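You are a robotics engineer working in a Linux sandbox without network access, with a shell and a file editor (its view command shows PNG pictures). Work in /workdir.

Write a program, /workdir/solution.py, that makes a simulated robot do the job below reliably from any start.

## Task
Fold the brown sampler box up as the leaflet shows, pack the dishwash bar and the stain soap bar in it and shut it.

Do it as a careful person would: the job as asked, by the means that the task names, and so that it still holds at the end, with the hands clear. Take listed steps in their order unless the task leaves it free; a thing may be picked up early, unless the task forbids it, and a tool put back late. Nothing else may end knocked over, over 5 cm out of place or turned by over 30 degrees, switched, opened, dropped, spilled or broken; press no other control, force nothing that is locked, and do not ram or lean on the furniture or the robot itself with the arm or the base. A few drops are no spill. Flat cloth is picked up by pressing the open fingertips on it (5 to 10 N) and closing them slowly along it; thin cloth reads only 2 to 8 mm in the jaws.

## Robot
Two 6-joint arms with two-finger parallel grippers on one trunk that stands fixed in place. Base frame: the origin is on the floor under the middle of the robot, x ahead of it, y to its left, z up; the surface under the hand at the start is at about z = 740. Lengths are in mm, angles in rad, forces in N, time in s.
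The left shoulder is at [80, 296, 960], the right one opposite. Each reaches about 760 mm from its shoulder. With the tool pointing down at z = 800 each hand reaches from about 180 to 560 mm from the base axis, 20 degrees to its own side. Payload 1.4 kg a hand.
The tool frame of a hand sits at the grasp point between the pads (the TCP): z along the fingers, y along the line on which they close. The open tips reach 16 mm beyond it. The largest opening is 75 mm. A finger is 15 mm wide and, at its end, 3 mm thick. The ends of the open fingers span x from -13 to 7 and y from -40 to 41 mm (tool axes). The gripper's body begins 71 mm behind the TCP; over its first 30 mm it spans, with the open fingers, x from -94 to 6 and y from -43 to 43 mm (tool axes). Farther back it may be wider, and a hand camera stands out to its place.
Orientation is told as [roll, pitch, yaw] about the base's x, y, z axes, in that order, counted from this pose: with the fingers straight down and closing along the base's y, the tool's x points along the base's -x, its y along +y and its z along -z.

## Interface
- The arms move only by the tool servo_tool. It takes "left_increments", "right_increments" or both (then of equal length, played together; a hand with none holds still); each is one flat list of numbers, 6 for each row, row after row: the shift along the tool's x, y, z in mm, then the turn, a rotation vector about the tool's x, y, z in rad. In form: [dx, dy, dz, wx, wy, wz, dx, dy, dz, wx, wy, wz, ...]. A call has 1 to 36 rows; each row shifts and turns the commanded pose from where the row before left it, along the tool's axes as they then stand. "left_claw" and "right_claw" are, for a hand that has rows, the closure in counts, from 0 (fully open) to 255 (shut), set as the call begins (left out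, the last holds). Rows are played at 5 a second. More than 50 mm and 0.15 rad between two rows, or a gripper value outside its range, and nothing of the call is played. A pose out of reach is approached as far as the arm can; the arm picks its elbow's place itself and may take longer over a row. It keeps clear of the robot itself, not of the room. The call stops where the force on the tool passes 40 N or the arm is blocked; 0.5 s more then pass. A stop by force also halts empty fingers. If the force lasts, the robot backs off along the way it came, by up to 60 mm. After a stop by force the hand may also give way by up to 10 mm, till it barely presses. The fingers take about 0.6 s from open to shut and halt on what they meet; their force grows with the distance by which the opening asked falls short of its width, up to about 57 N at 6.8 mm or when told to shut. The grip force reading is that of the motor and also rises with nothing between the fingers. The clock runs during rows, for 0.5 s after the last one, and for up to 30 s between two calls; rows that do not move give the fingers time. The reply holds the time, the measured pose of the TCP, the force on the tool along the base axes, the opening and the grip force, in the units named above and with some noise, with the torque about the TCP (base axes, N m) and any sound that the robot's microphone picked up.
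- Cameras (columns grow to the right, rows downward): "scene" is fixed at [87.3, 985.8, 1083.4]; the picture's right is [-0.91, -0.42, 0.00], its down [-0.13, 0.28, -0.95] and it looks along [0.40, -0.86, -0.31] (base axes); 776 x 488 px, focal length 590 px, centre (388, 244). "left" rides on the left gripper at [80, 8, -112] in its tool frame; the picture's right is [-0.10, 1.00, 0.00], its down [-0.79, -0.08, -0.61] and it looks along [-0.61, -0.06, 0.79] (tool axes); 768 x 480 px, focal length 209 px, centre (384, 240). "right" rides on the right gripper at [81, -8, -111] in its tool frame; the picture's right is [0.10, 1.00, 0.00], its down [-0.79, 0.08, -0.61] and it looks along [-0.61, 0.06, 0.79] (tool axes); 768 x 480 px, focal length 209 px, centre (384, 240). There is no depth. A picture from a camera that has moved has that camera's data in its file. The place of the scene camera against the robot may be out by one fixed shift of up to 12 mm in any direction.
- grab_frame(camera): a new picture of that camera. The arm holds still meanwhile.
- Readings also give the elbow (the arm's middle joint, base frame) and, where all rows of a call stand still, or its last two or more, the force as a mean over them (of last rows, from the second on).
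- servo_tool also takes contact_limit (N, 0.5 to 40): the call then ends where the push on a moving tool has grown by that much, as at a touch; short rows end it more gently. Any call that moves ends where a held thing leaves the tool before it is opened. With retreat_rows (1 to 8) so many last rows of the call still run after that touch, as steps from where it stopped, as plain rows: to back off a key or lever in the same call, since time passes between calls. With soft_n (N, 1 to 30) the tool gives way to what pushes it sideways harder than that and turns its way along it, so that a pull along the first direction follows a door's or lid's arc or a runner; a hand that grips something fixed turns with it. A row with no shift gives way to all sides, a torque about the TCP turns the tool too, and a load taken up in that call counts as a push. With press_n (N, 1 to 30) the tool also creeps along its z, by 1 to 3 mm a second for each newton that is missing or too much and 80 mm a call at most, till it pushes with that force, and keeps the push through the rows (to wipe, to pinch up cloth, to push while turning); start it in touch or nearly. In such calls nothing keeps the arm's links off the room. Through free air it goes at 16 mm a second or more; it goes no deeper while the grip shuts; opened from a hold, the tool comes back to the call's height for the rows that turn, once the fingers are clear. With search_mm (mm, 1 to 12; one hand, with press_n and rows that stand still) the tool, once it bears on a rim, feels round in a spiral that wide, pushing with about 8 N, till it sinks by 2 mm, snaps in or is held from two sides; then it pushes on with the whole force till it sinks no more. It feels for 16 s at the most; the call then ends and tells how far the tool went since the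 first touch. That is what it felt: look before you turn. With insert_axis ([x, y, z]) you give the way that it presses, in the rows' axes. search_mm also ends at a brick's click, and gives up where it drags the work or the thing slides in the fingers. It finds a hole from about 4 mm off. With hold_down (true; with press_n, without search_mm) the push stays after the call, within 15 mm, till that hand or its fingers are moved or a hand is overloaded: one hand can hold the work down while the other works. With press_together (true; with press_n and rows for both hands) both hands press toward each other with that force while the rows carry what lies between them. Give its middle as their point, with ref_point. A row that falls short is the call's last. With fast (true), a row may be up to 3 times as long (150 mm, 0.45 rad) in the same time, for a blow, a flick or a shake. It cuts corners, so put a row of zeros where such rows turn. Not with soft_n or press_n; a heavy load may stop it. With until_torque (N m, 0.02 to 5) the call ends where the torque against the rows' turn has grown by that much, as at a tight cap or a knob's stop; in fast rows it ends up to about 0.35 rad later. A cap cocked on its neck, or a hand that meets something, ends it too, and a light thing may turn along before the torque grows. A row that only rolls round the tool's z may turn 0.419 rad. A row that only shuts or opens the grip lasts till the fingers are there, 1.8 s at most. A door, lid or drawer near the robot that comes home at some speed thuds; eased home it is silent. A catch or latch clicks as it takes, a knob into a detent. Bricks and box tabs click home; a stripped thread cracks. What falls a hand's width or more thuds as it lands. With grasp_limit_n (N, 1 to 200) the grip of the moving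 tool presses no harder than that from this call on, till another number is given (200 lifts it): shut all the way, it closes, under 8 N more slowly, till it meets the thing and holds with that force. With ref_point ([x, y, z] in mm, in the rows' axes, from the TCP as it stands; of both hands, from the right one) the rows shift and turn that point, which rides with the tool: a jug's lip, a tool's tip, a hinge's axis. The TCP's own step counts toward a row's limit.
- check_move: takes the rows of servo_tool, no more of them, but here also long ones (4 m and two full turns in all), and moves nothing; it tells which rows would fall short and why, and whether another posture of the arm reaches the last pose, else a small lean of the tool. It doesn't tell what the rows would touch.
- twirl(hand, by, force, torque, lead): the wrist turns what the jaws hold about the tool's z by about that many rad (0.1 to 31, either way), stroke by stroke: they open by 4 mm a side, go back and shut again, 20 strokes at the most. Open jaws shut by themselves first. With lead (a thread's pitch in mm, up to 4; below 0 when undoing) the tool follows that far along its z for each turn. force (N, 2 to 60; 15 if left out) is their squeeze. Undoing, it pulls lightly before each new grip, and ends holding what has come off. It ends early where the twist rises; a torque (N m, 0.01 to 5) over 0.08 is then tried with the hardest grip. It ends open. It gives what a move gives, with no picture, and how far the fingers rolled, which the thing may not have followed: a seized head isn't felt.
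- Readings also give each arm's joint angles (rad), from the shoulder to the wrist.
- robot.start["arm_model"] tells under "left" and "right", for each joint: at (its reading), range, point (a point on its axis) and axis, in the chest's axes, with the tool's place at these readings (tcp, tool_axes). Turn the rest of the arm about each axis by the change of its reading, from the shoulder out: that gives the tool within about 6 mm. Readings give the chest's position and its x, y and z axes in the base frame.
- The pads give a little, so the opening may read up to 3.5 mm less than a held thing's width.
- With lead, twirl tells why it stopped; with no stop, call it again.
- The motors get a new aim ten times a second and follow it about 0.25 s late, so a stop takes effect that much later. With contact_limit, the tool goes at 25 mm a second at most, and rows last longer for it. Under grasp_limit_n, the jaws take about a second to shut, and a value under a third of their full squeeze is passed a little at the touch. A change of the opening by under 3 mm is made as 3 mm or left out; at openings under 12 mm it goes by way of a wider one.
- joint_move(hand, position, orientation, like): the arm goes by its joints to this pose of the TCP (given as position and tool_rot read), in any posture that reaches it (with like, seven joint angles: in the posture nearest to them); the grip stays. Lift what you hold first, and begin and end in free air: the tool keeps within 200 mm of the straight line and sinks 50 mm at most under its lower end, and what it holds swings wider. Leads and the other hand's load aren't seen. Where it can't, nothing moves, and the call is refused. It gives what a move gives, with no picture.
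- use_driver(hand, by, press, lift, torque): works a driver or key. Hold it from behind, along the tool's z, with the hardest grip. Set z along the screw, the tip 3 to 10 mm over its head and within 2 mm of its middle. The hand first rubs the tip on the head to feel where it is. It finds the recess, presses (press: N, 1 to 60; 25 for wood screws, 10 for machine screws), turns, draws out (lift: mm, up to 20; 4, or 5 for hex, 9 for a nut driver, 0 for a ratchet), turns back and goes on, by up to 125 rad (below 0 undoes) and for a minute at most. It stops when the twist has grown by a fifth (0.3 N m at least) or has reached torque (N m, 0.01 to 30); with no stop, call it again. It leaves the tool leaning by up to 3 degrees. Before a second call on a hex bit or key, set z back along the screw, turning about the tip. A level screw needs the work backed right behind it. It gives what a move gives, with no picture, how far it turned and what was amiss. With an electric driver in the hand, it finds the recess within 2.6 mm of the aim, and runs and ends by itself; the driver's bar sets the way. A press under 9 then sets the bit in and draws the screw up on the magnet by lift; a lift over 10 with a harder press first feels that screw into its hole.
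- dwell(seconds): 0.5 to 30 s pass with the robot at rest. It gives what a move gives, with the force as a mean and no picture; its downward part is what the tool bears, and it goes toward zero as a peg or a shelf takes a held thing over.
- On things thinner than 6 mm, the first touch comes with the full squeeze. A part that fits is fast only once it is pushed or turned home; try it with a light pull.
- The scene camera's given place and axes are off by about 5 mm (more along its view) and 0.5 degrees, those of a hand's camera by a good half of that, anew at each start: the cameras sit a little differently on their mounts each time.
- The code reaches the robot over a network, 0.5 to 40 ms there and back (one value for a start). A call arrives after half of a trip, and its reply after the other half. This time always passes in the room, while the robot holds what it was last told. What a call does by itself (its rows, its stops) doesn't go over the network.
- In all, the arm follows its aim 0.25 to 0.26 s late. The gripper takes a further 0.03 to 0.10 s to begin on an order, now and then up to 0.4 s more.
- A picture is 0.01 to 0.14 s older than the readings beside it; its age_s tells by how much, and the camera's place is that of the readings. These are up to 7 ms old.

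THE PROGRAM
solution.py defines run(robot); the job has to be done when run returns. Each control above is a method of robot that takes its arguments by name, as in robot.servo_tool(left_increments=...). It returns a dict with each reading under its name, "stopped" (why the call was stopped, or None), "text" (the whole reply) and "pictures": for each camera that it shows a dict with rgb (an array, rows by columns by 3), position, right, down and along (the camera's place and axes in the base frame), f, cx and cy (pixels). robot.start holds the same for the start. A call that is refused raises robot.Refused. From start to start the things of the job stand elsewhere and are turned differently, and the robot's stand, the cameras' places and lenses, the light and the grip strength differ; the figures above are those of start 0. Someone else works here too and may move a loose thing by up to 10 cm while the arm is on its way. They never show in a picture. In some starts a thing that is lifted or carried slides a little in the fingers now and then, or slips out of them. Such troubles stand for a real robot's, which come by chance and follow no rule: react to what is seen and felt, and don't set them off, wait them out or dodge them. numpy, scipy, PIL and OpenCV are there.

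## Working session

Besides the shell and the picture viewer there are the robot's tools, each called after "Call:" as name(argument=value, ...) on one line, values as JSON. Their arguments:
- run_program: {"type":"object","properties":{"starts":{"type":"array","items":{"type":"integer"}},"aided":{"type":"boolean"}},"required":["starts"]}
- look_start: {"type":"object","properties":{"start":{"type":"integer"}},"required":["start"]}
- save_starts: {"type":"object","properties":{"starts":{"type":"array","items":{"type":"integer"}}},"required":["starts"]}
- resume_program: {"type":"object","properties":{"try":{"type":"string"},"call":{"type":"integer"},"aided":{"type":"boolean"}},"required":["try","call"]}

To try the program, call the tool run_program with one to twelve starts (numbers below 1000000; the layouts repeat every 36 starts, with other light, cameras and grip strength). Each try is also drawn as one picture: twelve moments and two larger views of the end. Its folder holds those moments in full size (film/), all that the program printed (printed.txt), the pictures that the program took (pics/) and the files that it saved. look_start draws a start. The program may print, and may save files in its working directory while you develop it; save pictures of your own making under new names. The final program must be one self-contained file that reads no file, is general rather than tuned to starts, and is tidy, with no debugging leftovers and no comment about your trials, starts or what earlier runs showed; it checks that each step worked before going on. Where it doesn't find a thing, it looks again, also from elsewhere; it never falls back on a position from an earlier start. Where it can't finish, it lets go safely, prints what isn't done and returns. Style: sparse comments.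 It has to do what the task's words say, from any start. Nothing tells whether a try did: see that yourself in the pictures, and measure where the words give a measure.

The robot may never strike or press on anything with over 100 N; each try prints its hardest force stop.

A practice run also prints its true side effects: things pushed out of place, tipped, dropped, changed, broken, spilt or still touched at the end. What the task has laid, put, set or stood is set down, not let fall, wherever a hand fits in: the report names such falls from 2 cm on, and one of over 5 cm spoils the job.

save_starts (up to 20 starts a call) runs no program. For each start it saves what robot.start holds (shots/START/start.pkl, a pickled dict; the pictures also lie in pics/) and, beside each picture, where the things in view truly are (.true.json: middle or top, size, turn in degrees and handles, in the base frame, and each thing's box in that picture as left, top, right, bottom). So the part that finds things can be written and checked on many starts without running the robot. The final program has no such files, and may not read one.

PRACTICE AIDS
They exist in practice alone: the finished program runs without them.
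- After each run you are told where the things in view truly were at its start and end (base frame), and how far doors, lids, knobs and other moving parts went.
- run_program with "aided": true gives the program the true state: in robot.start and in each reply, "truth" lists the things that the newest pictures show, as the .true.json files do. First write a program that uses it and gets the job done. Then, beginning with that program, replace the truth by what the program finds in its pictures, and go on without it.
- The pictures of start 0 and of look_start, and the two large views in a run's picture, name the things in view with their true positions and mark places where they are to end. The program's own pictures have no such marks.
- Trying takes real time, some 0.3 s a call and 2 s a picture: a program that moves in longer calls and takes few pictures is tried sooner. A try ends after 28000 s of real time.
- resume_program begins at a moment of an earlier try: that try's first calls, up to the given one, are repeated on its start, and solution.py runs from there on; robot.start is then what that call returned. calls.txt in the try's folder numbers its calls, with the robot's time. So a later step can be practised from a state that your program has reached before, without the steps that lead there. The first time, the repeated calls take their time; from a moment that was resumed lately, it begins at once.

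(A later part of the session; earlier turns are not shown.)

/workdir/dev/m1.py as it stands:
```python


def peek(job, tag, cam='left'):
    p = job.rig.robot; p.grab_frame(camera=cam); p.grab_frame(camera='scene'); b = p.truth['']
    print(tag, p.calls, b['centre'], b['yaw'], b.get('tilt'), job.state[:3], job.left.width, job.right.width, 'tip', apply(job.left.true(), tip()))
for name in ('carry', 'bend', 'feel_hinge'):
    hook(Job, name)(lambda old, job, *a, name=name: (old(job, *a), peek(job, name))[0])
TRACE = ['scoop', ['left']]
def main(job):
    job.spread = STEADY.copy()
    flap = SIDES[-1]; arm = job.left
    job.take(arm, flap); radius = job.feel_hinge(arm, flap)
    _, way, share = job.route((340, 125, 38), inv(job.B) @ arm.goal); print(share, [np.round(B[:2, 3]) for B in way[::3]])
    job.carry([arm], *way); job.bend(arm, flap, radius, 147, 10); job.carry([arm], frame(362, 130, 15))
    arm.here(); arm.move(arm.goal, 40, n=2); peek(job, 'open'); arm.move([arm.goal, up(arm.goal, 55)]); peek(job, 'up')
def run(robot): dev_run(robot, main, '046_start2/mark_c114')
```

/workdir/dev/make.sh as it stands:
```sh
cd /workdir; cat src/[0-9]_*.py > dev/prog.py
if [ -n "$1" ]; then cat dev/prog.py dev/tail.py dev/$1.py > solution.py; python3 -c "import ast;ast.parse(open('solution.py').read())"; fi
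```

```bash
cd /workdir; cat src/5_fold.py
```

```text
# ---------------------------------------------------------------- folding

WALL_GRIP = at([0, -78.2, 35], down())


def ear_name(su, sv):
    return f"{'right' if su > 0 else 'left'} {'back' if sv > 0 else 'front'} ear"


def front_point(u, wall, top, inner, s):
    """The point that lies s along the inner wall."""
    angles, lengths = np.cumsum([wall, top, inner]), np.array([58.2, 6.7, s])
    return np.array([u, -81.5 - lengths @ cos(angles), HALF + lengths @ sin(angles)])


def behind_lid(back, lid, s):
    """The shut fingers against the lid's outside, s from its hinge."""
    angles, lengths = np.array([back, back + lid, back + lid - 90]), np.array([58, s, 4])
    tilt = np.interp(back + lid, [40, 90, 150], [43, 31, 20])
    return eye_pose(0, 81.5 + lengths @ cos(angles), HALF + lengths @ sin(angles), tilt=-tilt)


def over_bar(x, y, yaw, z):
    along = np.array([cos(yaw), sin(yaw), 0])
    return at([x, y, TABLE + z], rot(np.cross(along, Z), 12) @ down(-along))


class Job(Bench):

    # ---- flaps in general

    def inspect(self, arm, flap):
        box = np.eye(4)
        self.look(arm, flap.tool(box, -120, self.rig.clear), flap.tool(box, 25, self.rig.clear - 20))

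    def free_edge(self, flap):
        """Where the flap's edge is, outside its flat hinge and over the table, and its slope."""
        T = inv(self.B) @ panels(self.state)[NAMES.index(flap.name)]
        edge, way = apply(T, flap.hinge + flap.out * flap.length), T[:3, :3] @ flap.out
        return (edge - flap.hinge) @ flap.out, edge[2], np.degrees(np.arctan2(way[2], way @ flap.out))

    def pinch(self, arm, flap):
        """One fingertip holds the card down by the crease while the other picks at its edge."""
        B, inner, angle, width = self.B, -flap.outer, self.angle(flap.name), flap.span + 6
        out, axis = B[:3, :3] @ flap.out, B[:3, :3] @ flap.axis
        above = flap.tool(B, flap.length * cos(angle) - flap.span, 0, -2.3, -width)
        arm.travel(up(above, 11 + flap.length * sin(angle)), width, settle=2)
        arm.move(up(above, 1), step=6)
        arm.here()
        arm.move(arm.goal, push=-19 * Z, point=tip(inner, 30), n=2)
        arm.stay(width=0, grip=13, hold=4)
        arm.here()
        start, finger = arm.goal, tip(inner, arm.width)
        pivot = apply(start, tip(inner, arm.width + 6))

        def rolled(deg):
            return about(pivot, rot(axis, deg)) @ start

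        roll = next((deg for deg in range(flap.roll, 26, -4) if arm.fits(rolled(deg + 4))), 26)
        arm.move(rolled(8), push=-19 * Z - 2 * out, point=finger, n=2)
        arc = [rolled(deg) for deg in np.linspace(14, roll, roll // 7)]
        arm.move(arc, push=-19 * Z - 4 * out, point=finger, turn=.14)
        arm.move(up(rolled(roll - 12), 4), push=-Z)
        arm.move(up(rolled(roll - 16), 10), width, n=2)
        arm.move(up(above, 55))

    def scoop_lean(self, arm, flap):
        x = self.free_edge(flap)[0] + 10
        return next((deg for deg in (20, 16, 12) if arm.fits(flap.tool(self.B, x, 8, -deg - 3, 60))), 8)

    def scoop(self, arm, flap, lean):
        """Get the outer finger under the raised edge and shut the jaws while rising."""
        B = self.B
        x, z, slope = self.free_edge(flap)
        low = max(2.5, z - 30)
        width = min(75, (z - low) / (tan(lean) + tan(slope)) / cos(lean) + 24)
        under = x - (z - low) * tan(lean) - 2
        radius = max(20, flap.length - (z - low) / cos(lean) - 4)
        arm.travel(flap.tool(B, x + 7, low + 6, -lean, width), width, settle=2)
        arm.move([flap.tool(B, along, low, -lean, width) for along in (x + 5, under)], n=2)
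        arm.settle()
        bitten = flap.tool(B, under, low, -lean, width / 2)
        arm.move(bitten, 0, grip=14, n=2, hold=3)
        way = between(bitten, flap.held(B, radius, 90 - lean), 0, n=20)
        arm.move([way[k] for k in (1, 3, 5, 8, 11, 15, 19)], 0, grip=22, n=1)
        arm.stay(width=0, hold=1)

    def clamp(self, arm, flap):
        x, z, slope = self.free_edge(flap)
        T = flap.tool(self.B, x - 20 * cos(slope), z - 20 * sin(slope), np.clip(slope - 90, -12, 12))
        arm.travel(T, 40)
        arm.stay(width=0, hold=2)
        arm.move(flap.held(self.B, flap.length - 20, np.clip(slope, 78, 102)), n=3)

    def take(self, arm, flap):
        """Get the flap between the jaws, nearly upright. After a miss, it is raised more first."""
        for _ in range(6):
            slope, lean = self.free_edge(flap)[2], self.scoop_lean(arm, flap)
            ready = self.angle(flap.name) > max(14, 32 - lean) + 4 * self.misses[flap.name]
            try:
                if not ready:
                    self.pinch(arm, flap)
                elif slope < 60:
                    self.scoop(arm, flap, lean)
                else:
                    self.clamp(arm, flap)
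                if ready and 1 < arm.width < 4.8:
                    return True
            except HeldUp:
                arm.rise(55, 75)
            if ready:
                arm.rise(60, min(75, arm.width + 40))
                self.misses[flap.name] = min(3, self.misses[flap.name] + 1)
                self.expect({flap.name: (slope + 10, 20)})
                return False
            self.expect({flap.name: (self.angle(flap.name) + 14, 12)})
            self.inspect(arm, flap)
        return False

    def check_hold(self, arm, most=4.8):
        if not 1 < arm.width < most:
            raise Failed('the box is not in the jaws')

    def feel_hinge(self, arm, flap):
        """Stand the held flap upright; it then tells where its hinge is. Gives the grip's radius."""
        reach = apply(inv(self.B) @ arm.goal, tip()) - flap.hinge - HALF * Z
        arm.move(flap.held(self.B, np.hypot(reach @ flap.out, reach[2]), 90))
        arm.settle()
        arm.here()
        reach = apply(inv(self.B) @ arm.goal, tip()) - flap.hinge - HALF * Z
        self.expect({flap.name: (60, 20)}, self.B @ pose(reach * [1, 1, 0]))
        return reach[2]

    def bend(self, arm, flap, radius, angle, seconds=0):
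        """Bend the held flap to the angle, keep it there, and come back upright."""
        arc = [flap.held(self.B, radius, a) for a in np.linspace(90, angle, int(abs(angle - 90) / 7) + 2)]
        arm.move(arc[1:])
        arm.settle()
        self.rig.dwell(seconds)
        arm.move(arc[-2::-1])
        self.check_hold(arm)

    def carry(self, arms, *way):
        """Take the box along by what the arms hold, just clear of the table."""
        frames = [self.B]
        for B in [up(B, 3) for B in (self.B, *way)] + [way[-1]]:
            frames += between(frames[-1], B, 18, .1)
        self.rig.play({arm: arm.plan([B @ inv(self.B) @ arm.goal for B in frames[1:]], n=1) for arm in arms})
        self.expect(B=way[-1])

    # ---- leaflet step 2

    def fold_sides(self):
        self.park(self.right)
        first = self.near_side()
        second = SIDES[-first.out[0]]
        self.fold_side(first, self.site(second, 8))
        self.fold_side(second, (self.front(360), 80, 0))

    def fold_side(self, flap, then):
        """Crease a side till it stands by itself, turning the box to face the hands on the way."""
        arm, far = self.left, 147
        reverse = Flap(flap.name, flap.hinge[:2], flap.length, -V)
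        work = self.front(360, 80), 130, 15
        if flap is SIDES[-1]:
            work = np.interp(self.edge, [215, 315], [340, 420]), 125, np.interp(self.edge, [215, 315], [38, 56])
        for _ in range(9):
            self.inspect(arm, flap if arm.easy(flap.tool(self.B, 25, 0)) else reverse)
            rest = self.angle(flap.name)
            if 83 < rest < 90 and abs(wrap(self.state[2])) < 30:
                return
            if rest < 40 or not any(arm.easy(grip.tool(self.B, 45, 0)) for grip in (flap, reverse)):
                self.bring(flap)
            costs = [self.route(work, grip.held(np.eye(4), 40, 90))[0]
                     + 999 * (not arm.easy(grip.tool(self.B, 45, 0))) for grip in (flap, reverse)]
            grip = flap if costs[0] < costs[1] + 15 else reverse
            if not self.take(arm, grip):
                continue
            radius = self.feel_hinge(arm, grip)
            _, way, share = self.route(work, inv(self.B) @ arm.goal)
            self.carry([arm], *way)
            if grip is flap and share == 1:
                if rest > 88:
                    self.bend(arm, flap, radius, 73 - .7 * (rest - 87), 3)
                else:
                    far = min(155, far + 1.5 * (87 - rest) * (rest > 70))
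                    self.bend(arm, flap, radius, far, 10)
                self.expect({flap.name: (86, 8)})
                self.carry([arm], *self.route(then, inv(self.B) @ arm.goal)[1])
            self.expect({ear_name(flap.out[0], sv): (-8, 12) for sv in (-1, 1)})
            arm.rise(55, 40)
        raise Failed(f'the {flap.name} does not stand')

    # ---- leaflet step 3

    def fold_ears(self):
        """One hand holds the side while the other folds its ear; then they change over."""
        for su, x in ((1, self.front(360, 55)), (-1, self.front(375, 100))):
            if min(self.angle(ear_name(su, sv)) for sv in (-1, 1)) > 80:
                continue
            self.park(self.left)
            self.look(self.right, eye_pose(0, -170, 120, -V), eye_pose(su * 60, -130, 100, -V))
            if su > 0 and self.angle('inner wall') < 8:
                self.touch(self.right, apply(self.B, [0, -150, 0]))
            self.hold_side(self.right, su, -1)
            self.carry([self.right], frame(x, 70, 0))
            self.right.settle()
            self.right.bear(6)
            self.fold_ear(self.left, su, 1)
            self.hold_side(self.left, su, 1)
            self.left.bear(6)
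            self.leave_side(self.right, su)
            self.fold_ear(self.right, su, -1)
            self.leave_side(self.left, su)

    def hold_side(self, arm, su, sv):
        lean = 45 * cos(self.angle(SIDES[su].name))
        arm.travel(self.B @ eye_pose(su * (86.5 + lean), sv * 38, 38, sv * V, -40 * sv), 34)
        arm.stay(width=0, hold=2)
        self.check_hold(arm)
        self.expect({SIDES[su].name: (90, 3)}, self.B @ pose(U * su * lean))

    def leave_side(self, arm, su):
        arm.here()
        T, inward = arm.goal, -su * self.B[:3, 0]
        arm.move([shift(T, inward * 13), shift(T, inward * 19)], 30, n=2)
        arm.move([shift(T, inward * 8), shift(T, inward * 8 + 65 * Z)])
        self.expect({SIDES[su].name: (88, 3)})

    def fold_ear(self, arm, su, sv):
        name, width = ear_name(su, sv), 56
        R = rot(U, -38 * sv) @ down(sv * V)
        outer, hinge = np.sign(R[0, 1] * su), np.array([su * 87.5, sv * 78.2, 0])
        corners = np.array([(x, y, -back) for back, xs, thick in ((0, (7, -8), 3), (30, (7, -32), 11.5))
                            for x in xs for y in (0, thick)])

        def beside(finger, angle, z, clearance=-1, radius=47):
            """This finger against the ear's outer face."""
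            along, face = (sv * V * cos(a) - su * U * sin(a) for a in (angle, angle - 90))
            shape = corners * [1, finger, 1] @ R.T
            depth = shape @ face
            touch = np.average(shape, 0, np.exp((depth.min() - depth) / 3))
            point = hinge + along * (radius - touch @ along) + face * (HALF + clearance - depth.min())
            return self.B @ at(point + Z * z, R, tip(finger, width))

        def sweep(finger, start, end):
            arm.move([beside(finger, a, z) for a, z in np.linspace((start, 14), (end, 30), 7)], n=1)

        for _ in range(5):
            self.look(arm, eye_pose(su * 10, sv * 170, 120, sv * V), eye_pose(su * 60, sv * 135, 100, sv * V))
            angle = self.angle(name)
            if angle > 80:
                return
            if angle < 38:
                arm.travel(beside(outer, angle, 14, 12, 30), width)
                sweep(outer, angle + 15, 103)
                arm.move([beside(outer, 75, 30), beside(outer, 50, 30, 6), beside(outer, 50, 80, 6)], n=2)
                self.expect({name: (50, 15)})
            else:
                arm.travel(beside(-outer, angle, 14, 10), width)
                sweep(-outer, angle + 10, 140)
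                arm.move(self.B @ at(hinge + [-su * 2.5, -sv * 36, 30], R), 0, n=2, hold=3)
                back = [(140, 30, 0), (115, 30, 0), (90, 30, 8), (90, 80, 8)]
                arm.move([beside(-outer, *numbers) for numbers in back], width, n=2)
                self.expect({name: (88, 15)})
        raise Failed(f'the {name} does not stay in')

    # ---- leaflet steps 4 and 5

    def front_angles(self):
        return [self.angle(name) for name in ('front wall', 'wall top', 'inner wall')]

    def look_at_front(self):
        z = self.rig.clear
        self.look(self.right, eye_pose(-20, -240, z), eye_pose(-70, -135, z))

    def fold_front(self):
        self.park(self.left)
        for _ in range(7):
            self.look_at_front()
            wall, top, inner = self.front_angles()
            if wall > 85 and top + inner > 168:
                return
            if wall < 18:
                if not self.take(self.right, INNER):
                    continue
                self.expect({'inner wall': (70, 10)})
                self.carry([self.right], frame(self.front(370, 70), 50, 0))
                self.right.settle()
            self.look(self.left, eye_pose(-20, 200, self.rig.clear), eye_pose(-35, 70, self.rig.clear))
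            self.left.press(self.B @ eye_pose(-35, 25, 3, tilt=-20), 14, 0)
            if wall < 18:
                self.raise_front()
                self.look_at_front()
            if self.angle('front wall') >= 18:
                self.roll_front()
            self.left.here()
            self.left.move([shift(self.left.goal, d) for d in ([0, 0, 0], [0, 15, 75], [0, 120, 110])])
        raise Failed('the front wall does not lock')

    def raise_front(self):
        arm, B = self.right, self.B
        self.check_hold(arm)
        grip = apply(inv(B) @ arm.true(), tip())
        radius = np.linalg.norm((grip - INNER.hinge - HALF * Z)[1:])

        def holding(wall, inner):
            return B @ eye_pose(*front_point(grip[0], wall, 0, inner, radius), tilt=90 - wall - inner)

        arm.move([holding(*angles) for angles in np.linspace((8, 70), (80, 15), 8)], hold=3)
        arm.move([holding(*angles) for angles in ((68, 22), (56, 30), (44, 36))])
        arm.rise(50, 30)
        self.expect({'front wall': (36, 12), 'inner wall': (36, 12)})

    def roll_front(self):
        """The far finger rolls the inner wall over while the near one backs the front wall; then
        the gripper's body presses on the top till the tabs go home."""
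        arm, B, u = self.right, self.B, -52
        wall, top, inner = self.front_angles()

        def rolling(wall, top, inner, tilt=42, width=54, clearance=0):
            face = -np.array([0, sin(wall + top + inner), cos(wall + top + inner)])
            point = front_point(u, wall, top, inner, 38) + face * (HALF + clearance)
            return B @ at(point, rot(U, tilt) @ down(), tip(1, width + 2))

        def astride(v, z, pitch, tilt=0):
            return B @ at([u, v, z], rot(U, tilt) @ rot(V, pitch) @ down(), tip() - 8 * U)

        arm.travel(rolling(wall, top, inner, clearance=18), 54)
        arm.move([rolling(a, top, b) for a, b in np.linspace((wall, inner), (91, inner + 12), 6)])
        arm.move([rolling(91, top, b) for b in np.linspace(inner + 12, 90 - max(0, top - 5), 5)[1:]])
        arm.settle()
        for top, inner, tilt in ((5, 108, 34), (12, 122, 24), (25, 130, 14)):
            width = (front_point(u, 90, top, inner, 38)[1] - HALF * cos(top + inner) + 83) / cos(tilt) - 1
            arm.move(rolling(90.5, top, inner, tilt, width), width, n=3, off=arm.off)
        arm.move(astride(-74, 13, 8, 3), 20, n=4)
        arm.settle()
        arm.move(astride(-78.5, 12, 8), 0, n=3, hold=2)
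        arm.move(astride(-78.5, 12, 13), 0, grip=8, push=-5 * Z, n=3)
        clicks = self.rig.clicks
        for pitch in (16, 19, 22, 25):
            if self.rig.clicks < clicks + 2:
                arm.move(astride(-78.5, 12, pitch), push=-10 * Z, n=2)
        arm.stay(width=14, n=2)
        arm.rise(70, 30)
        if self.rig.clicks > clicks:
            self.expect({'front wall': (90, 5), 'wall top': (82, 5), 'inner wall': (97, 5)})
        else:
            self.expect({'front wall': (75, 15), 'wall top': (55, 15), 'inner wall': (85, 15)})
        self.expect({ear_name(su, -1): (90, 3) for su in (-1, 1)})

    # ---- leaflet steps 6 and 7

    def fold_lid(self):
        """The right hand holds the box by its front wall while the left one works on the lid."""
        self.park(self.left)
        self.look_at_front()
        self.right.travel(self.B @ WALL_GRIP, 36)
        self.right.stay(width=0, grip=30, hold=4)
        self.check_hold(self.right, 13)
        if max(self.angle(flap.name) for flap in WINGS.values()) < 10:
            self.raise_back()
        need = self.edge + 152
        self.fold_wing(WINGS[1], (345, 40, 4), (345, 40, 4))
        self.fold_wing(WINGS[-1], (max(380, need - 70), 35, np.interp(need, [390, 470], [-4, -18])),
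                       (self.front(375, 78), 35, 3))
        self.fold_lid_flap()
        self.raise_back()
        self.right.rise(60, 36)
        self.seat_top()

    def seat_top(self):
        """Press the front wall's top flat again, which the grip has left sloping."""
        self.look_at_front()
        self.right.press(self.B @ at([0, -76.5, 61], down(-V)), 9, 0)
        self.rig.dwell(4)
        self.right.rise(50)

    def place_box(self, x, y, yaw):
        self.carry([self.right], frame(x, y, yaw))
        self.right.move(self.right.goal, push=-5 * Z, n=1)
        self.check_hold(self.right, 13)

    def raise_back(self):
        """Tip the box so that a finger gets under the lid, and push the back wall upright."""
        self.place_box(self.front(360), 35, 0)
        arm, B, grip = self.left, self.B, self.right.goal
        end = 153 + max(0, 50 * cos(self.angle('lid flap')))
        arm.travel(B @ behind_lid(5, 0, end + 20), 0, settle=0)
        self.right.move(B @ about(np.array([0, -83, -2]), rot(U, 20)) @ inv(B) @ grip)
        arm.move([B @ behind_lid(back, 0, end - 28) for back in (10, 22)])
        self.right.move(grip, push=-5 * Z)
        arm.move([B @ behind_lid(back, 0, end - 28) for back in np.linspace(28, 95, 9)], hold=3)
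        arm.move([B @ behind_lid(back, 0, end - 28) for back in np.linspace(85, 12, 7)])
        arm.move([B @ behind_lid(12, 0, end + 25), up(B @ behind_lid(12, 0, end + 25), 70)])
        self.expect({'back wall': (28, 12)})
        self.look(arm, eye_pose(-40, 290, self.rig.clear), eye_pose(-40, 150, self.rig.clear))
        if self.angle('back wall') < 10:
            raise Failed('the back wall was not creased')

    def lay_lid(self):
        """Press the lid back on the table, which backs the work on its flaps."""
        if self.angle('back wall') > 6:
            hinge, spot = np.array([0, 81.5, HALF]), np.array([0, 215, 4.0])
            arc = [self.B @ eye_pose(*apply(about(hinge, rot(U, back)), spot), V)
                   for back in np.linspace(self.angle('back wall') + 10, 0, 6)]
            self.left.travel(arc[0], 30, settle=0)
            self.left.move(arc[1:], hold=10)
            self.left.move(arc[-2::-1])
            self.expect({'back wall': (3, 6)})

    def fold_wing(self, flap, place, work):
        arm = self.left
        self.lay_lid()
        for _ in range(7):
            if 91 < self.angle(flap.name) < 100:
                return
            self.place_box(*place)
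            self.expect({'back wall': (self.angle('back wall'), 5)})
            self.inspect(arm, flap)
            rest = self.angle(flap.name)
            if not self.take(arm, flap):
                continue
            if work != place:
                self.carry([arm, self.right], frame(*work))
            radius = self.feel_hinge(arm, flap)
            if rest > 99:
                self.bend(arm, flap, radius, 81 - .7 * (rest - 95), 3)
                arm.rise(55, 40)
            else:
                arm.move([flap.held(self.B, radius, a) for a in np.linspace(97, 130, 6)])
                self.flatten(arm, flap, 171 if rest < 75 else 178)
            self.expect({flap.name: (95, 10), 'back wall': (2, 5)})
            self.inspect(arm, flap)
        raise Failed(f'the {flap.name} does not stand')

    def flatten(self, arm, flap, last):
        """The inner finger stands on the lid while the outer one rolls the wing down on it."""
        B = self.B
        push = -8 * Z - 3 * B[:3, :3] @ flap.out

        def spanning(angle, lift=0):
            x, z = 63 + 38 * cos(angle) + HALF * sin(angle), 38 * sin(angle) - HALF * cos(angle) - HALF
            width = np.hypot(x, z)
            return flap.tool(B, -63, 3 + lift, np.degrees(np.arctan2(z, x)), -width), width

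        arm.move(*spanning(130, 4), n=3)
        arm.settle()
        for angle, finger, rows in ((145, -1, 2), (158, -1, 2), (last, 1, 4)):
            T, width = spanning(angle)
            arm.move(T, width, push=push, point=tip(finger * flap.outer, width), n=rows)
        self.rig.dwell(6)
        for angle in (145, 110, 80):
            T, width = spanning(angle)
            arm.move(T, width, push=-3 * Z, point=tip(-flap.outer, width), n=2)
        arm.move(up(arm.goal, 50))

    def fold_lid_flap(self):
        arm, flap = self.left, LID_FLAP
        self.lay_lid()
        for _ in range(6):
            if self.angle(flap.name) > 72:
                return
            self.place_box(375, 35, 0)
            self.inspect(arm, flap)
            far = 144 if self.angle(flap.name) > 60 else 137
            if not self.take(arm, flap):
                continue
            self.bend(arm, flap, self.feel_hinge(arm, flap), far, 8)
            arm.rise(55, 40)
            self.expect({flap.name: (80, 10), 'back wall': (2, 5)})
            self.inspect(arm, flap)
        raise Failed('the lid flap does not stand')

    # ---- packing and leaflet step 8

    def look_inside(self):
        """Forget the packed bars that are not seen in their places; gives the view from above."""
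        view = self.look(self.right, *[eye_pose(0, v, self.rig.clear, -V) for v in (-170, -10)])[-1]
        top = np.array([[(u, v, 21) for u in range(-18, 19, 4)] for v in range(-30, 31, 4)])
        self.packed = {name: u for name, u in self.packed.items()
                       if view.lookup(view.card, apply(self.B, top + u * U)).mean() < .4}
        return view

    def pack(self):
        self.park(self.left)
        for _ in range(8):
            view = self.look_inside()
            name = next((name for name in BARS if name not in self.packed), None)
            if name is None:
                return
            place = find_bar([view], name, (abs(apply(inv(self.B), GRID)[..., :2]) < 75).all(2))
            u = -34 if 34 in self.packed.values() else 34
            if self.pack_bar(self.seek_bar(name) if place is None else place, u):
                self.packed[name] = u
        raise Failed('the bars could not be packed')

    def pack_bar(self, place, u):
        """Carry a bar low over the table, lift it over the front wall and set it down."""
        arm, local = self.right, apply(inv(self.B), [*place[:2], TABLE])
        in_box, in_front = abs(local).max() < 75, local[1] < -150
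        heading = np.degrees(np.arctan2(*(place[:2] - arm.points[0, :2])[::-1]))
        place = np.r_[place[:2], heading + wrap(2 * (place[2] - heading)) / 2]
        slot, gate = (np.r_[apply(self.B, [u, v, 0])[:2], self.state[2] + 90] for v in (0, -150))
        arm.travel(over_bar(*place, 28), 62 if in_box else 75)
        arm.move(over_bar(*place, 3 + 3 * in_box), off=arm.off)
        arm.stay(width=0, grip=30, hold=4)
        if in_front:
            legs = [np.linspace((*place, 36), (*gate, 36), 5), [(*gate, 82), (*slot, 82), (*slot, 17)]]
        else:
            z = 14 if in_box else self.rig.clear
            legs = [np.linspace((*place, z), (*slot, z), 5), [(*slot, 17)]]
        for leg in [[(*place, 14)]] + legs:
            if 46 < arm.width < 57:
                arm.move([over_bar(*numbers) for numbers in leg], turn=.14)
        held = 46 < arm.width < 57
        if held:
            arm.settle()
            arm.move(over_bar(*slot, 5), step=6)
        arm.move(arm.goal, 59, n=3)
        arm.move(up(arm.goal, 100))
        return held

    def shut(self):
        """The right hand backs the box, then tucks the flap in while the left one brings the lid down."""
        left, right = self.left, self.right
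        for _ in range(4):
            self.look_at_front()
            back, lid, B = self.angle('back wall'), self.angle('lid'), self.B
            if back + lid > 175:
                return

            def stop(v, z):
                return B @ at([0, v, z], rot(U, 35) @ down(), tip(1, 6))

            right.travel(stop(-95, 40), 0)
            right.move(stop(-85, 40), off=right.off)
            left.travel(B @ behind_lid(max(3, back - 15), lid, 200), 0, settle=0)
            way = [(max(4, back - 12), lid, 145)] + list(np.linspace((max(12, back), lid, 130), (91, lid, 130), 9))
            way += list(np.linspace((91, lid, 130), (91, 60, 115), 7)[1:])
            left.move([B @ behind_lid(*numbers) for numbers in way])
            right.move([stop(-115, 45), stop(-115, 90), stop(-105, 90)])
            right.settle()
            left.move(B @ behind_lid(91, 66, 110))
            left.settle()
            right.move(stop(-62, 88), off=right.off, step=10)
            right.settle()
            self.rig.play({left: left.plan(B @ behind_lid(91, 75, 110), n=4, off=left.off),
                           right: right.plan(stop(-66, 74), n=4, off=right.off)})
            right.move([stop(-100, 80), stop(-130, 140)])
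            for lid in (82, 86, 90):
                left.move(B @ behind_lid(90, lid, 110), push=-6 * Z, hold=1)
            left.rise(90)
            self.expect({'back wall': (89, 6), 'lid': (88, 20), 'lid flap': (88, 3)})
            self.park(left)
            self.rig.dwell(4)
        raise Failed('the lid does not stay shut')

    def let_go(self):
        for arm in (self.left, self.right):
            with suppress(Failed):
                arm.rise(100, min(75, arm.width + 25))
        for arm in (self.left, self.right):
            with suppress(Failed):
                self.park(arm)

    def attempt(self, step):
        """Every step skips what is already done, so after a mishap it can be begun again."""
        for tries_left in (3, 2, 1, 0):
            try:
                return step()
            except Failed:
                if not tries_left:
                    raise
                self.let_go()
                self.spread[3:] = np.where(abs(self.prior[3:]) > 5, 15, self.spread[3:])

    def steps(self):
        return [(self.prepare, 'finding the blank'), (self.tidy_bars, 'finding the bars'),
                (self.fold_sides, 'the sides'), (self.fold_ears, 'the ears'),
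                (self.fold_front, 'the front wall'), (self.fold_lid, 'the back wall, wings and flap'),
                (self.pack, 'packing the bars'), (self.shut, 'shutting the lid')]


def run(robot):
    job = Job(robot)
    steps = job.steps()
    try:
        while steps:
            job.attempt(steps[0][0])
            steps.pop(0)
        print('The box is folded, packed and shut.')
    except (Failed, robot.Refused) as trouble:
        print(f'Stopped, as {trouble}. Not done: ' + ', '.join(name for _, name in steps) + '.')
    job.let_go()
```

```bash
cd /workdir; cat src/3_vision.py
```

```text
# ---------------------------------------------------------------- seeing

CELL = 4.0
GRID = np.stack(np.meshgrid(np.arange(0, 900, CELL), np.arange(-600, 860, CELL), [TABLE],
                            indexing='ij'), -1)[:, :, 0]
CAMERA_SPREAD = np.repeat([1.0, .004], 3)
TABLE_TINT = -.04, .01


def sample(image, xy):
    xy = xy.astype('f4')
    return cv2.remap(image, xy[..., 0], xy[..., 1], cv2.INTER_LINEAR)


def ramp(x, zero, one):
    return np.clip((x - zero) / (one - zero), 0, 1).astype('f4')


class View:
    """A hand camera's picture, sorted by colour into card, table and the rest."""

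    def __init__(self, arm, picture):
        self.arm, self.q = arm, arm.q
        self.f, self.centre = picture['f'], np.array([picture['cx'], picture['cy']]) - .5
        axes = np.array([picture[k] for k in ('right', 'down', 'along')]).T
        self.mount = inv(arm.chain(self.q)[0]) @ pose(picture['position'], spin(rotvec(axes)))
        self.camera = self.expected()
        raw = picture['rgb'].astype('f4')
        self.rgb = rgb = cv2.GaussianBlur(raw, (0, 0), 1)
        self.light = rgb.sum(2) + 40
        self.redness = cv2.GaussianBlur(raw[..., 0] - raw[..., 1], (0, 0), .6)
        chroma = -np.diff(rgb, axis=2) / self.light[..., None]
        near = GRID[80:140, 50:310]
        tints, lights = self.lookup(chroma, near), self.lookup(self.light, near)
        bright = lights > .6 * np.percentile(lights, 80)
        tints, self.table_light = tints[bright], np.median(lights[bright])
        tints = np.vstack([tints[tints[:, 0] < 0], [TABLE_TINT] * 20])
        self.chroma = chroma - np.median(tints[tints[:, 0] <= np.percentile(tints[:, 0], 70)], 0)
        red, yellow, light = *self.chroma.transpose(2, 0, 1), self.light / self.table_light
        self.card = ramp(red, .05, .068) * ramp(abs(yellow - .065), .08, .06) * (light > .25)
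        self.table = ramp(abs(red), .032, .018) * ramp(abs(yellow), .04, .025) * (light > .45)
        other = (1 - self.card - self.table) * (light > .6)
        self.vote = self.card - self.table - .3 * other
        grey = raw.sum(2) + 40
        closed = cv2.morphologyEx(grey, cv2.MORPH_CLOSE, np.ones((5, 5)))
        dark = (1 - grey / closed) * cv2.dilate(self.card, np.ones((5, 5)))
        self.cuts = cv2.GaussianBlur(dark, (0, 0), .9)

    def expected(self):
        return self.arm.place(self.q) @ self.mount @ nudge(np.eye(4), self.arm.errors[6:12])

    def pixels(self, points):
        P = apply(inv(self.camera), points)
        xy = P[..., :2] / np.maximum(P[..., 2:], 1e-3) * self.f + self.centre
        return np.clip(xy, -9999, 9999)

    def lookup(self, image, points):
        return sample(image, self.pixels(points))

    def cover(self, polygons):
        """Mask of the pixels that the convex polygons cover."""
        mask, to_camera = np.zeros(self.vote.shape, 'u1'), inv(self.camera)
        for poly in polygons:
            P = apply(to_camera, poly)
            if P[:, 2].min() < 20:
                kept = []
                for a, b in zip(P, np.roll(P, -1, 0)):
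                    kept += [a] * int(a[2] >= 20)
                    if (a[2] < 20) != (b[2] < 20):
                        kept.append(a + (b - a) * (20 - a[2]) / (b[2] - a[2]))
                P = np.array(kept)
            if len(P):
                xy = P[:, :2] / P[:, 2:] * self.f + self.centre
                cv2.fillConvexPoly(mask, np.round(xy * 8).astype('i4'), 1, shift=3)
        return mask

    def silhouette(self, F):
        return self.cover([apply(T, poly) for T, poly in zip(F, OUTLINE)])

    def edges(self, F):
        """The edge points in sight: index, place, direction, and how squarely the cut is seen."""
        R, eye = F[EDGE_PANEL, :3, :3], self.camera[:3, 3]
        P = (R @ EDGE_POINT[..., None])[..., 0] + F[EDGE_PANEL, :3, 3]
        normal = (R @ EDGE_NORMAL[..., None])[..., 0]
        xy, reach = self.pixels(P), np.linalg.norm(P - eye, axis=1)
        k = np.flatnonzero((abs(xy - self.centre) < self.centre - 3).all(1))
        k = k[first_hit(F, eye, P[k]) > 1 - 3 / reach[k]]
        along = np.cross(R[k, :, 2], normal[k])
        across = unit(np.cross(along, P[k] - eye))
        facing = abs((across * R[k, :, 2]).sum(1)) * (((eye - P[k]) * normal[k]).sum(1) > 0)
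        return k, P[k], along, across, facing * EDGE_CUT[k]

    def score(self, F):
        _, P, along, _, facing = self.edges(F)
        total = cv2.sumElems(self.vote * self.silhouette(F))[0]
        P, along = P[facing > .35], along[facing > .35]
        if len(P):
            xy = self.pixels(P[:, None] + along[:, None] * np.linspace(-3, 3, 5)[:, None])
            length = np.linalg.norm(xy[:, -1] - xy[:, 0], axis=1)
            total += 40 * length @ (np.minimum(sample(self.cuts, xy).mean(1), .2) - .04)
        return total

    def match(self, F, radius):
        """Pair outline and cut edges with the picture: index, place, pixel normal, miss, weight."""
        k, P, along, across, facing = self.edges(F)
        eye = self.camera[:3, 3]
        free = [np.isinf(first_hit(F, eye, P + across * d)) for d in (3.5, -3.5)]
        is_cut, is_rim = facing > .5, free[0] != free[1]
        across = across * np.where(free[1], -1, 1)[:, None]
        normal = F[EDGE_PANEL[k], :3, 2]
        P = P + normal * (HALF * np.sign((normal * across).sum(1)) * ~is_cut)[:, None]
        keep = is_cut | is_rim
        k, P, along, across, is_cut = k[keep], P[keep], along[keep], across[keep], is_cut[keep]
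        if not len(k):
            return k, P, np.zeros((0, 2)), np.zeros(0), np.zeros(0)
        xy = self.pixels(P)
        t = self.pixels(P + along) - xy
        n = unit(t[:, ::-1] * [1, -1])
        n *= np.sign(((self.pixels(P + across) - xy) * n).sum(1))[:, None]
        steps = np.arange(-radius - 3, radius + 3.1, .5)
        line = xy[:, None] + steps[:, None] * n[:, None]

        def profile(image):
            return sum(sample(image, line + d * t[:, None]) for d in (-3, -1.5, 0, 1.5, 3)) / 5

        red, cuts = profile(self.redness), profile(self.cuts)[:, 6:-6]
        both = profile(self.card)[:, :-12] * profile(self.table)[:, 12:]
        rim = (red[:, 4:-8] - red[:, 8:-4]) / (.09 * self.table_light) * (both > .3)
        strength, steps = np.where(is_cut[:, None], cuts * 4, rim), steps[6:-6]
        best = np.argmax(strength * np.exp(-.5 * (steps / radius) ** 2), 1).clip(1, len(steps) - 2)
        a, b, c = (strength[np.arange(len(k)), best + d] for d in (-1, 0, 1))
        miss = steps[best] + .25 * np.clip((a - c) / np.minimum(a - 2 * b + c, -1e-6), -2, 2)
        return k, P, n, miss, (b > .22) * np.minimum(1, np.linalg.norm(t, axis=1) * 2)

    def slopes(self, P, n):
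        """Change of the pixel along n for each mm that the point moves."""
        Q = apply(inv(self.camera), P)
        g = np.c_[n, -(n * Q[:, :2]).sum(1) / Q[:, 2]] * self.f / Q[:, 2:]
        return g @ self.camera[:3, :3].T


def refine(views, state, prior, spread, radii, slack=CAMERA_SPREAD):
    """Fit the state and the cameras to the edges. Gives the state and the fit's information."""
    m = len(state)
    weights = np.r_[spread, np.tile(slack, len(views))] ** -2.0
    for radius in radii:
        F, rows, misses, trust = panels(state), [], [], []
        axes = (F[:, :3, :3] @ AXIS[..., None])[..., 0]
        pivots = (F[:, :3, :3] @ PIVOT[..., None])[..., 0] + F[:, :3, 3]
        axes[0] = Z
        for i, view in enumerate(views):
            k, P, n, miss, weight = view.match(F, radius)
            g, J = view.slopes(P, n), np.zeros((len(k), len(weights)))
            turning = np.cross(P, g) @ axes.T + g @ np.cross(pivots, axes).T
            J[:, :m] = np.c_[g[:, :2], np.radians(turning * CARRIES[EDGE_PANEL[k]])]
            J[:, m + 6 * i:m + 6 * i + 6] = -np.c_[g, np.cross(P - view.camera[:3, 3], g)]
            rows.append(J)
            misses.append(miss)
            trust.append(weight)
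            view.inliers = weight @ (abs(miss) < 1)
        J, miss, trust = np.vstack(rows), np.concatenate(misses), np.concatenate(trust)
        drift = np.concatenate([state - prior] + [gap(v.camera, v.expected()) for v in views])
        step, scale = np.zeros(len(weights)), radius / 3
        for _ in range(4):
            w = trust / (1 + ((miss - J @ step) / scale) ** 2) / scale ** 2
            information = J.T @ (J * w[:, None]) + np.diag(weights)
            step = np.linalg.solve(information, J.T @ (w * miss) - weights * drift)
        state = state + step[:m]
        for view, twist in zip(views, step[m:].reshape(-1, 6)):
            view.camera = nudge(view.camera, twist)
    return state, information


def slide(views, maps, shape, centre, yaws, reach):
    """Slide and turn a shape over the table till it covers the most of what the maps show."""
    half, best = 105, (-np.inf, None)
    far = np.linalg.norm(GRID[..., :2] - centre, axis=2) > reach
    for yaw in yaws:
        polygons, total = shape(np.r_[centre, yaw]), 0
        for view, seen in zip(views, maps):
            eye, stamp = view.camera[:3, 3], np.zeros((2 * half + 1,) * 2, 'u1')
            for P in polygons:
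                P = eye + (P - eye) * (TABLE - eye[2]) / np.minimum(P[:, 2:] - eye[2], -10)
                cells = np.round(((P[:, 1::-1] - centre[::-1]) / CELL + half) * 8).astype('i4')
                cv2.fillConvexPoly(stamp, cv2.convexHull(cells), 1, shift=3)
            total += cv2.filter2D(seen, -1, stamp.astype('f4'), borderType=cv2.BORDER_CONSTANT)
        total[far] = -np.inf
        cell = np.unravel_index(np.argmax(total), total.shape)
        if total[cell] > best[0]:
            best = total[cell], np.r_[GRID[cell][:2], wrap(yaw)]
    return best[1]


def locate(views, state, turns, reach):
    def shape(place):
        return [apply(T, poly) for T, poly in zip(panels(np.r_[place, state[3:]]), OUTLINE)]

    maps = [view.lookup(view.vote, GRID) for view in views]
    return np.r_[slide(views, maps, shape, state[:2], state[2] + turns, reach), state[3:]]


def scan(views, state, prior, spread):
    """Try each doubtful hinge through its range."""
    state = state.copy()
    for k in 3 + np.flatnonzero(spread[3:] > 4):
        angles = np.arange(max(-25, prior[k] - 2.5 * spread[k]), min(150, prior[k] + 2.5 * spread[k]), 3)
        scores = []
        for state[k] in angles:
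            F = panels(state)
            scores.append(sum(view.score(F) for view in views))
        state[k] = angles[np.argmax(scores - 30 * ((angles - prior[k]) / spread[k]) ** 2)]
    return state


def agreement(view, state):
    """Overlap between the card that is seen near the box and the card that should be seen."""
    mask = view.silhouette(panels(state))
    around = cv2.dilate(mask, np.ones((31, 31)))
    hit = (view.card * mask).sum()
    return hit / ((view.card * around).sum() + (view.table * mask).sum() + 500)


def calibrate(arms, sightings, places):
    """Fit the arms' errors to where their cameras were found to be against the flat blank."""
    weights = np.r_[ERROR_SPREAD, ERROR_SPREAD, np.tile([99, 99, 99], len(places))] ** -2.0
    for _ in range(6):
        H = np.diag(weights)
        b = -weights * np.concatenate([arm.errors for arm in arms] + [np.zeros(3)] * len(places))
        for view, epoch, local, information in sightings:
            arm, C = view.arm, view.expected()
            T, joints = arm.chain(view.q + arm.errors[:6])
            joints[:3] += np.cross(joints[3:].T, (inv(arm.shoulder()) @ C - T)[:3, 3]).T
            shoulder = np.eye(6)
            shoulder[:3, 3:] = np.cross(np.eye(3), C[:3, 3] - arm.points[0]).T
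            J, i, j = np.zeros((6, len(weights))), 18 * arms.index(arm), 36 + 3 * epoch
            J[:, i:i + 18] = np.c_[joints, np.kron(np.eye(2), C[:3, :3]), shoulder]
            B = frame(*places[epoch])
            J[:2, j:j + 2] = -np.eye(2)
            J[:, j + 2] = -np.radians(np.r_[np.cross(Z, (C - B)[:3, 3]), Z])
            miss = gap(B @ local, C)
            W = information / np.sqrt(1 + miss @ information @ miss / 12)
            H += J.T @ W @ J
            b += J.T @ W @ miss
        step = np.linalg.solve(H, b)
        for i, arm in enumerate(arms):
            arm.errors = arm.errors + step[18 * i:18 * i + 18]
        places += step[36:].reshape(-1, 3)
    for arm in arms:
        arm.here()


def sight_flat(view, state):
    """Where the camera stands against the flat blank, and how well that is known."""
    fixed, loose = np.full(len(state), 1e-3), np.repeat([25, .1], 3)
    _, information = refine([view], state, state, fixed, (20, 14, 10, 7, 5, 3, 2.5, 2.5), loose)
    doubt = np.linalg.inv(information[-6:, -6:]) + np.diag(np.repeat([.6, .003], 3) ** 2)
    return inv(frame(*state[:3])) @ view.camera, np.linalg.inv(doubt)


BAR = np.array([(x, y, z) for x in (-44, 44) for y in (-26, 26) for z in (0, 18)], float)
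BAR_HUES = {'dishwash bar': 127, 'stain soap bar': -100}
BARS = list(BAR_HUES)


def find_bar(views, name, allowed):
    """Place (x, y, yaw) of the green or the blue bar within the allowed cells, or None."""
    colour, maps = 0, []
    for view in views:
        red, yellow = view.chroma.transpose(2, 0, 1)
        hue, strength = np.degrees(np.arctan2(yellow, red)), np.hypot(red, yellow)
        mask = (abs(wrap(hue - BAR_HUES[name])) < 28) & (strength > .05)
        mask = (mask & (view.light > .25 * view.table_light)).astype('f4')
        colour += view.lookup(mask, GRID + 12 * Z) * allowed
        odd = (1 - view.card) * ramp(np.linalg.norm(view.chroma, axis=2), .02, .04)
        light = view.lookup(view.light, GRID)
        usual = cv2.medianBlur(np.clip(light / 4, 0, 255).astype('u1'), 41) * 4.0
        odd = view.lookup(np.maximum(mask, odd * (view.light > .45 * view.table_light)), GRID)
        maps.append((2 * np.maximum(odd, ramp(light - usual * 1.15, 0, 40)) - 1) * (light > 0))
    amount = cv2.boxFilter(colour / len(views), -1, (21, 21), normalize=False)
    if amount.max() < 20:
        return None
    centre = GRID[amount > .9 * amount.max()].mean(0)[:2]
    for yaws, reach in ((np.arange(0, 180, 10), 45), (np.arange(-8, 9, 2), 9)):
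        place = slide(views, maps, lambda p: [apply(frame(*p), BAR)], centre[:2],
                      yaws + centre[2:].sum(), reach)
        centre = place
    return place
```

```bash
cd /workdir; cat dev/tail.py dev/brief.sh dev/last.sh dev/ed.py; ls; ls runs 2>/dev/null | tail
```

```text
# ================================================================ development harness
import pickle, sys, time, traceback, types
np.set_printoptions(precision=1, suppress=True, linewidth=250)
LONG = {n: n for n in NAMES}
LONG.update({'right wing': 'right lid wing', 'left wing': 'left lid wing'})
SHORT = 'RS LS RB LB RF LF FW TOP IN BK LID RW LW FL'.split()


TRACE = []


class Proxy:
    def __init__(s, robot):
        s.r, s.start, s.calls, s.truth, s.t, s.npic = robot, robot.start, 0, {}, 0, 0
        s.note(robot.start)

    def note(s, r):
        t = r.get('truth') or []
        s.truth.update({k['name'].replace('brown sampler box', '').strip(): k for k in (t['things'] if isinstance(t, dict) else t)})
        s.t = r.get('time_s', s.t)
        if 'held thing' in (r.get('stopped') or ''): print('  slip', where())
        elif r.get('stopped'): print('  STOP', s.calls, r['stopped'][11:90].replace('the force on the tool passed its limit', 'F'), where())
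        elif 'short by' in r.get('text', ''): print('  SHORT', s.calls, where(), [l[:90] for l in r['text'].split('\n') if 'short by' in l])
        for h in ('left', 'right'):
            if h + '_force' in r and np.linalg.norm(r[h + '_force']) > 29: print('  F', h[0], np.round(r[h + '_force']), where())
        if TRACE and where().split(':')[0].split('>')[-1] in TRACE: print('   ', s.calls, where(), *[(np.round(r[h + '_force']), r[h + '_gripper_width']) for h in TRACE[-1]])
        if 'heard' in r.get('text', ''): print('  ', r['text'][r['text'].index('heard'):].split('\n')[0], where())
        return r

    def servo_tool(s, **k): s.calls += 1; return s.note(s.r.servo_tool(**k))
    def dwell(s, **k): s.calls += 1; return s.note(s.r.dwell(**k))
    def grab_frame(s, **k): s.calls += 1; s.npic += 1; return s.note(s.r.grab_frame(**k))

    def state(s):
        if '' not in s.truth: return None
        b = s.truth['']
        return np.r_[b['centre'][:2], b['yaw'], [s.truth.get(LONG[n], {}).get('now', 0) for n in NAMES[1:]]]


def where():
    fs = [f for f in traceback.extract_stack() if f.filename.endswith(('solution.py', 'prog.py')) and f.name not in ('where', 'note', 'servo_tool', 'play', 'move', 'run', 'inner', 'main', 'look_', 'stay', 'dev_run', 'attempt', '<lambda>', 'look', 'snap', '_', 'inspect', 'look_over', 'look_at_front', 'settle', 'travel', 'step_')]
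    return '>'.join(f.name for f in fs[-2:]) + f':{fs[-1].lineno}' if fs else ''


def gauge(job):
    return getattr(job, 'G', np.eye(4))


def true_state(job):
    s = job.rig.robot.state()
    if s is None: return None
    B = gauge(job) @ frame(*s[:3])
    return np.r_[B[:2, 3], np.degrees(np.arctan2(B[1, 0], B[0, 0])), s[3:]]


def slim(v):
    return dict(arm=v.arm.name, camera=v.expected(), q=v.q, errors=v.arm.errors.copy(), call=v.call)


def hook(cls, name):
    def deco(f):
        old = getattr(cls, name)
        def inner(*a, **k): return f(old, *a, **k)
        setattr(cls, name, inner)
    return deco


LOG = []
USE_TRUTH = False


@hook(View, '__init__')
def _(old, self, arm, picture):
    old(self, arm, picture); self.call = arm.rig.robot.calls


View.__getstate__ = lambda s: {k: v for k, v in s.__dict__.items() if not (isinstance(v, np.ndarray) and v.size > 1000)}
Bench.__getstate__ = lambda s: {**s.__dict__, 'first_views': []}
Rig.__getstate__ = lambda s: {**s.__dict__, 'robot': None, 'reply': {k: v for k, v in s.reply.items() if k != 'pictures'}}


@hook(Bench, 'study')
def _(old, job, arm, poses):
    n = len(job.sightings); views = old(job, arm, poses); s = job.rig.robot.state()
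    m = np.array([gap(frame(*job.places[e]) @ loc, v.expected()) for v, e, loc, _ in job.sightings if v.arm is arm] or [np.zeros(6)])
    if s is not None: job.G = job.B @ inv(frame(*s[:3]))
    print(f'study {arm.name[0]} t{job.rig.robot.t:.0f}', [int(v.inliers) for v, *_ in job.sightings[n:]], 'chi', [int((lambda d: d @ I @ d)(gap(frame(*job.places[e]) @ loc, v.expected()))) for v, e, loc, I in job.sightings], job.state[:3], '' if s is None else s[:3])
    LOG.append(dict(kind='study', views=[slim(v) for v in views], truth=s, state=job.state.copy()))
    return views


@hook(Bench, 'chart')
def _(old, job):
    old(job); print('edge', job.edge, 'true', apply(inv(gauge(job)), [job.edge, 150, 740])[0].round()); cv2.imwrite('room.png', np.clip(job.room * 4, 0, 255).astype('u1'))


@hook(Bench, 'touch')
def _(old, job, arm, *a):
    old(job, arm, *a); print('sag', arm.name[0], round(arm.sag, 1))


@hook(Bench, 'seek_bar')
def _(old, job, name):
    p = old(job, name); t = job.rig.robot.truth.get(name)
    e = t and np.r_[p[:2] - apply(gauge(job), t['centre'])[:2], wrap(2 * (p[2] - t['yaw'] - np.degrees(gauge(job)[1, 0]))) / 2]
    print('bar', name[:4], p, 'err', e, 'c', job.rig.robot.calls); return p


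@hook(Bench, 'fit')
def _(old, job, views, reach):
    prior, spread = job.prior.copy(), job.spread.copy()
    state, quality = old(job, views, reach); t = true_state(job)
    LOG.append(dict(kind='fit', views=[slim(v) for v in views], truth=t, state=state.copy(), prior=prior, spread=spread, reach=reach, where=where(), quality=quality))
    txt = f'L{len(LOG) - 1} c{job.rig.robot.calls} t{job.rig.robot.t:.0f} {where().split(":")[0].split(">")[-1]} q{quality:.2f} {np.round(state[:3]).astype(int)} '
    if t is None:
        txt += ' '.join(f'{n}{a:.0f}' for n, a, sp in zip(SHORT, state[3:], spread[3:]) if sp > 4)
    else:
        e = state - t; e[2] = wrap(e[2])
        txt += f'e{e[:3]} ' + ' '.join(f'{n}{a:.0f}({d:+.0f})' for n, a, d, sp in zip(SHORT, t[3:], e[3:], spread[3:]) if sp > 4 or abs(d) > 5)
    print(txt)
    return (t, 1) if USE_TRUTH and t is not None else (state, quality)


def mark(job, tag):
    p = job.rig.robot
    print(f'MARK {tag} c{p.calls} t{p.t:.0f} pics{p.npic} real{time.time() - T0:.0f} cpu{time.process_time():.0f}')
    pickle.dump((p.calls, p.t, p.truth, job), open(f'mark_{tag}.pkl', 'wb'))


def dev_run(robot, main, resume=None):
    global T0
    mod = types.ModuleType(__name__); mod.__dict__.update(globals()); sys.modules[__name__] = mod
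    T0 = time.time(); sys.stdout = open('out.txt', 'w', buffering=1); p = Proxy(robot)
    if resume:
        START = pickle.load(open('/workdir/shots/0/start.pkl', 'rb'))
        p.calls, p.t, truth, job = pickle.load(open(f'/workdir/runs/{resume}.pkl', 'rb')); p.truth = {**truth, **p.truth}; job.rig.robot = p
        job.__dict__ = {**Job(Proxy(types.SimpleNamespace(start=START))).__dict__, **job.__dict__}; job.packed = dict(job.packed)
    else:
        job = Job(p)
    try:
        main(job)
    except Exception:
        print(traceback.format_exc()[-500:] if not isinstance(sys.exc_info()[1], Failed) else f'GAVE UP {sys.exc_info()[1]}')
    finally:
        mark(job, 'end'); pickle.dump(LOG, open('log.pkl', 'wb'))


@hook(Bench, 'look')
def _(old, job, *a):
    r = old(job, *a); p = job.rig.robot
    pickle.dump((p.calls, p.t, p.truth, job), open(f'mark_c{p.calls}.pkl', 'wb')); return r


@hook(Job, 'pack_bar')
def _(old, job, place, u):
    r = old(job, place, u); print('pack', place, u, r); return r


@hook(Job, 'let_go')
def _(old, job):
    e = sys.exc_info()
    if e[1]: print('FAILED', e[1], '>'.join(f'{f.name}:{f.lineno}' for f in traceback.extract_tb(e[2])[1:] if f.name not in ('inner', 'move', 'play', '_')))
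    old(job)


@hook(Job, 'feel_hinge')
def _(old, job, arm, flap):
    r = old(job, arm, flap); t = true_state(job)
    print(f'  felt r{r:.0f} w{arm.width}', '' if t is None else apply(inv(frame(*t[:3])) @ job.B, flap.hinge)[:2] - flap.hinge[:2]); return r


def chain_(job, first='prepare', last='shut'):
    names = 'prepare tidy_bars fold_sides fold_ears fold_front fold_lid pack shut'.split()
    for n in names[names.index(first):names.index(last) + 1]:
        job.attempt(getattr(job, n)); mark(job, n)
    if last == 'shut':
        job.let_go(); s = job.rig.robot.state()
        if s is not None: print('END', ' '.join(f'{n}{a:.0f}' for n, a in zip(SHORT, s[3:])))
# usage: brief.sh [run prefix] [width]: everything but the looks that went well
n=${1:-$(ls /workdir/runs | tail -1 | cut -c1-3)}
sh /workdir/dev/last.sh $n ${2:-140} | python3 -c "
import sys,re
for l in sys.stdin:
    l=l.rstrip()
    m=re.match(r'L\d+ c\d+ t\d+ (\S+) q(\S+) \[.*?\] (e\[(.*?)\])?',l)
    if m:
        e=[abs(float(x)) for x in (m[4] or '0').split()]
        big=[x for n,x in re.findall(r'([A-Z]+)-?\d+\(([-+]\d+)\)',l) if abs(int(x))>(14 if n in('TOP','RF','LF') else 7)]
        if float(m[2])>.9 and max(e)<4.5 and not big: continue
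    if re.match(r' *(slip|felt|heard|sag|edge|MARK (?!end)|bar )',l) and not 'thud' in l: continue
    print(l)
"
# usage: last.sh [run prefix] [width] [grep -v pattern]
n=${1:-$(ls /workdir/runs | tail -1 | cut -c1-3)}
for d in $([ -d /workdir/runs/$n ] && echo /workdir/runs/$n || echo /workdir/runs/$n*); do echo "== $(basename $d)"; sed 's/\.0,/,/g; s/\.0\]/]/g; s/  */ /g; s/\[ /[/g; s/\. / /g; s/\.\]/]/g' $d/out.txt | grep -v '^ *[~^]*$' | grep -v "${3:-xxxx}" | cut -c1-${2:-170}; done
def sub(f,a,b,n=1):
    f={'g':'1_geom','r':'2_robot','v':'3_vision','j':'4_job','f':'5_fold'}.get(f,f); f=f if '/' in f else f'/workdir/src/{f}.py'
    s=open(f).read(); assert s.count(a)>=1,(f,a); assert n==0 or s.count(a)==n,(f,a,s.count(a)); open(f,'w').write(s.replace(a,b))
def block(f,start,end,new):
    f={'g':'1_geom','r':'2_robot','v':'3_vision','j':'4_job','f':'5_fold'}.get(f,f); f=f if '/' in f else f'/workdir/src/{f}.py'
    s=open(f).read(); assert s.count(start)==1,(start,s.count(start)); a=s.index(start); b=s.index(end,a+1) if end else len(s); open(f,'w').write(s[:a]+new+s[b:])
dev
pics
runs
shots
solution.py
src
start0
043_start12
043_start4
044_start4
045_start4
046_start2
046_start25
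046_start5
046_start7
047_start2
048_start2
```

```bash
cd /workdir; printf '\n\ndef run(robot): dev_run(robot, chain_)\n' > dev/m1.py; sh dev/make.sh m1; tail -3 solution.py
```

```text
def run(robot): dev_run(robot, chain_)
```

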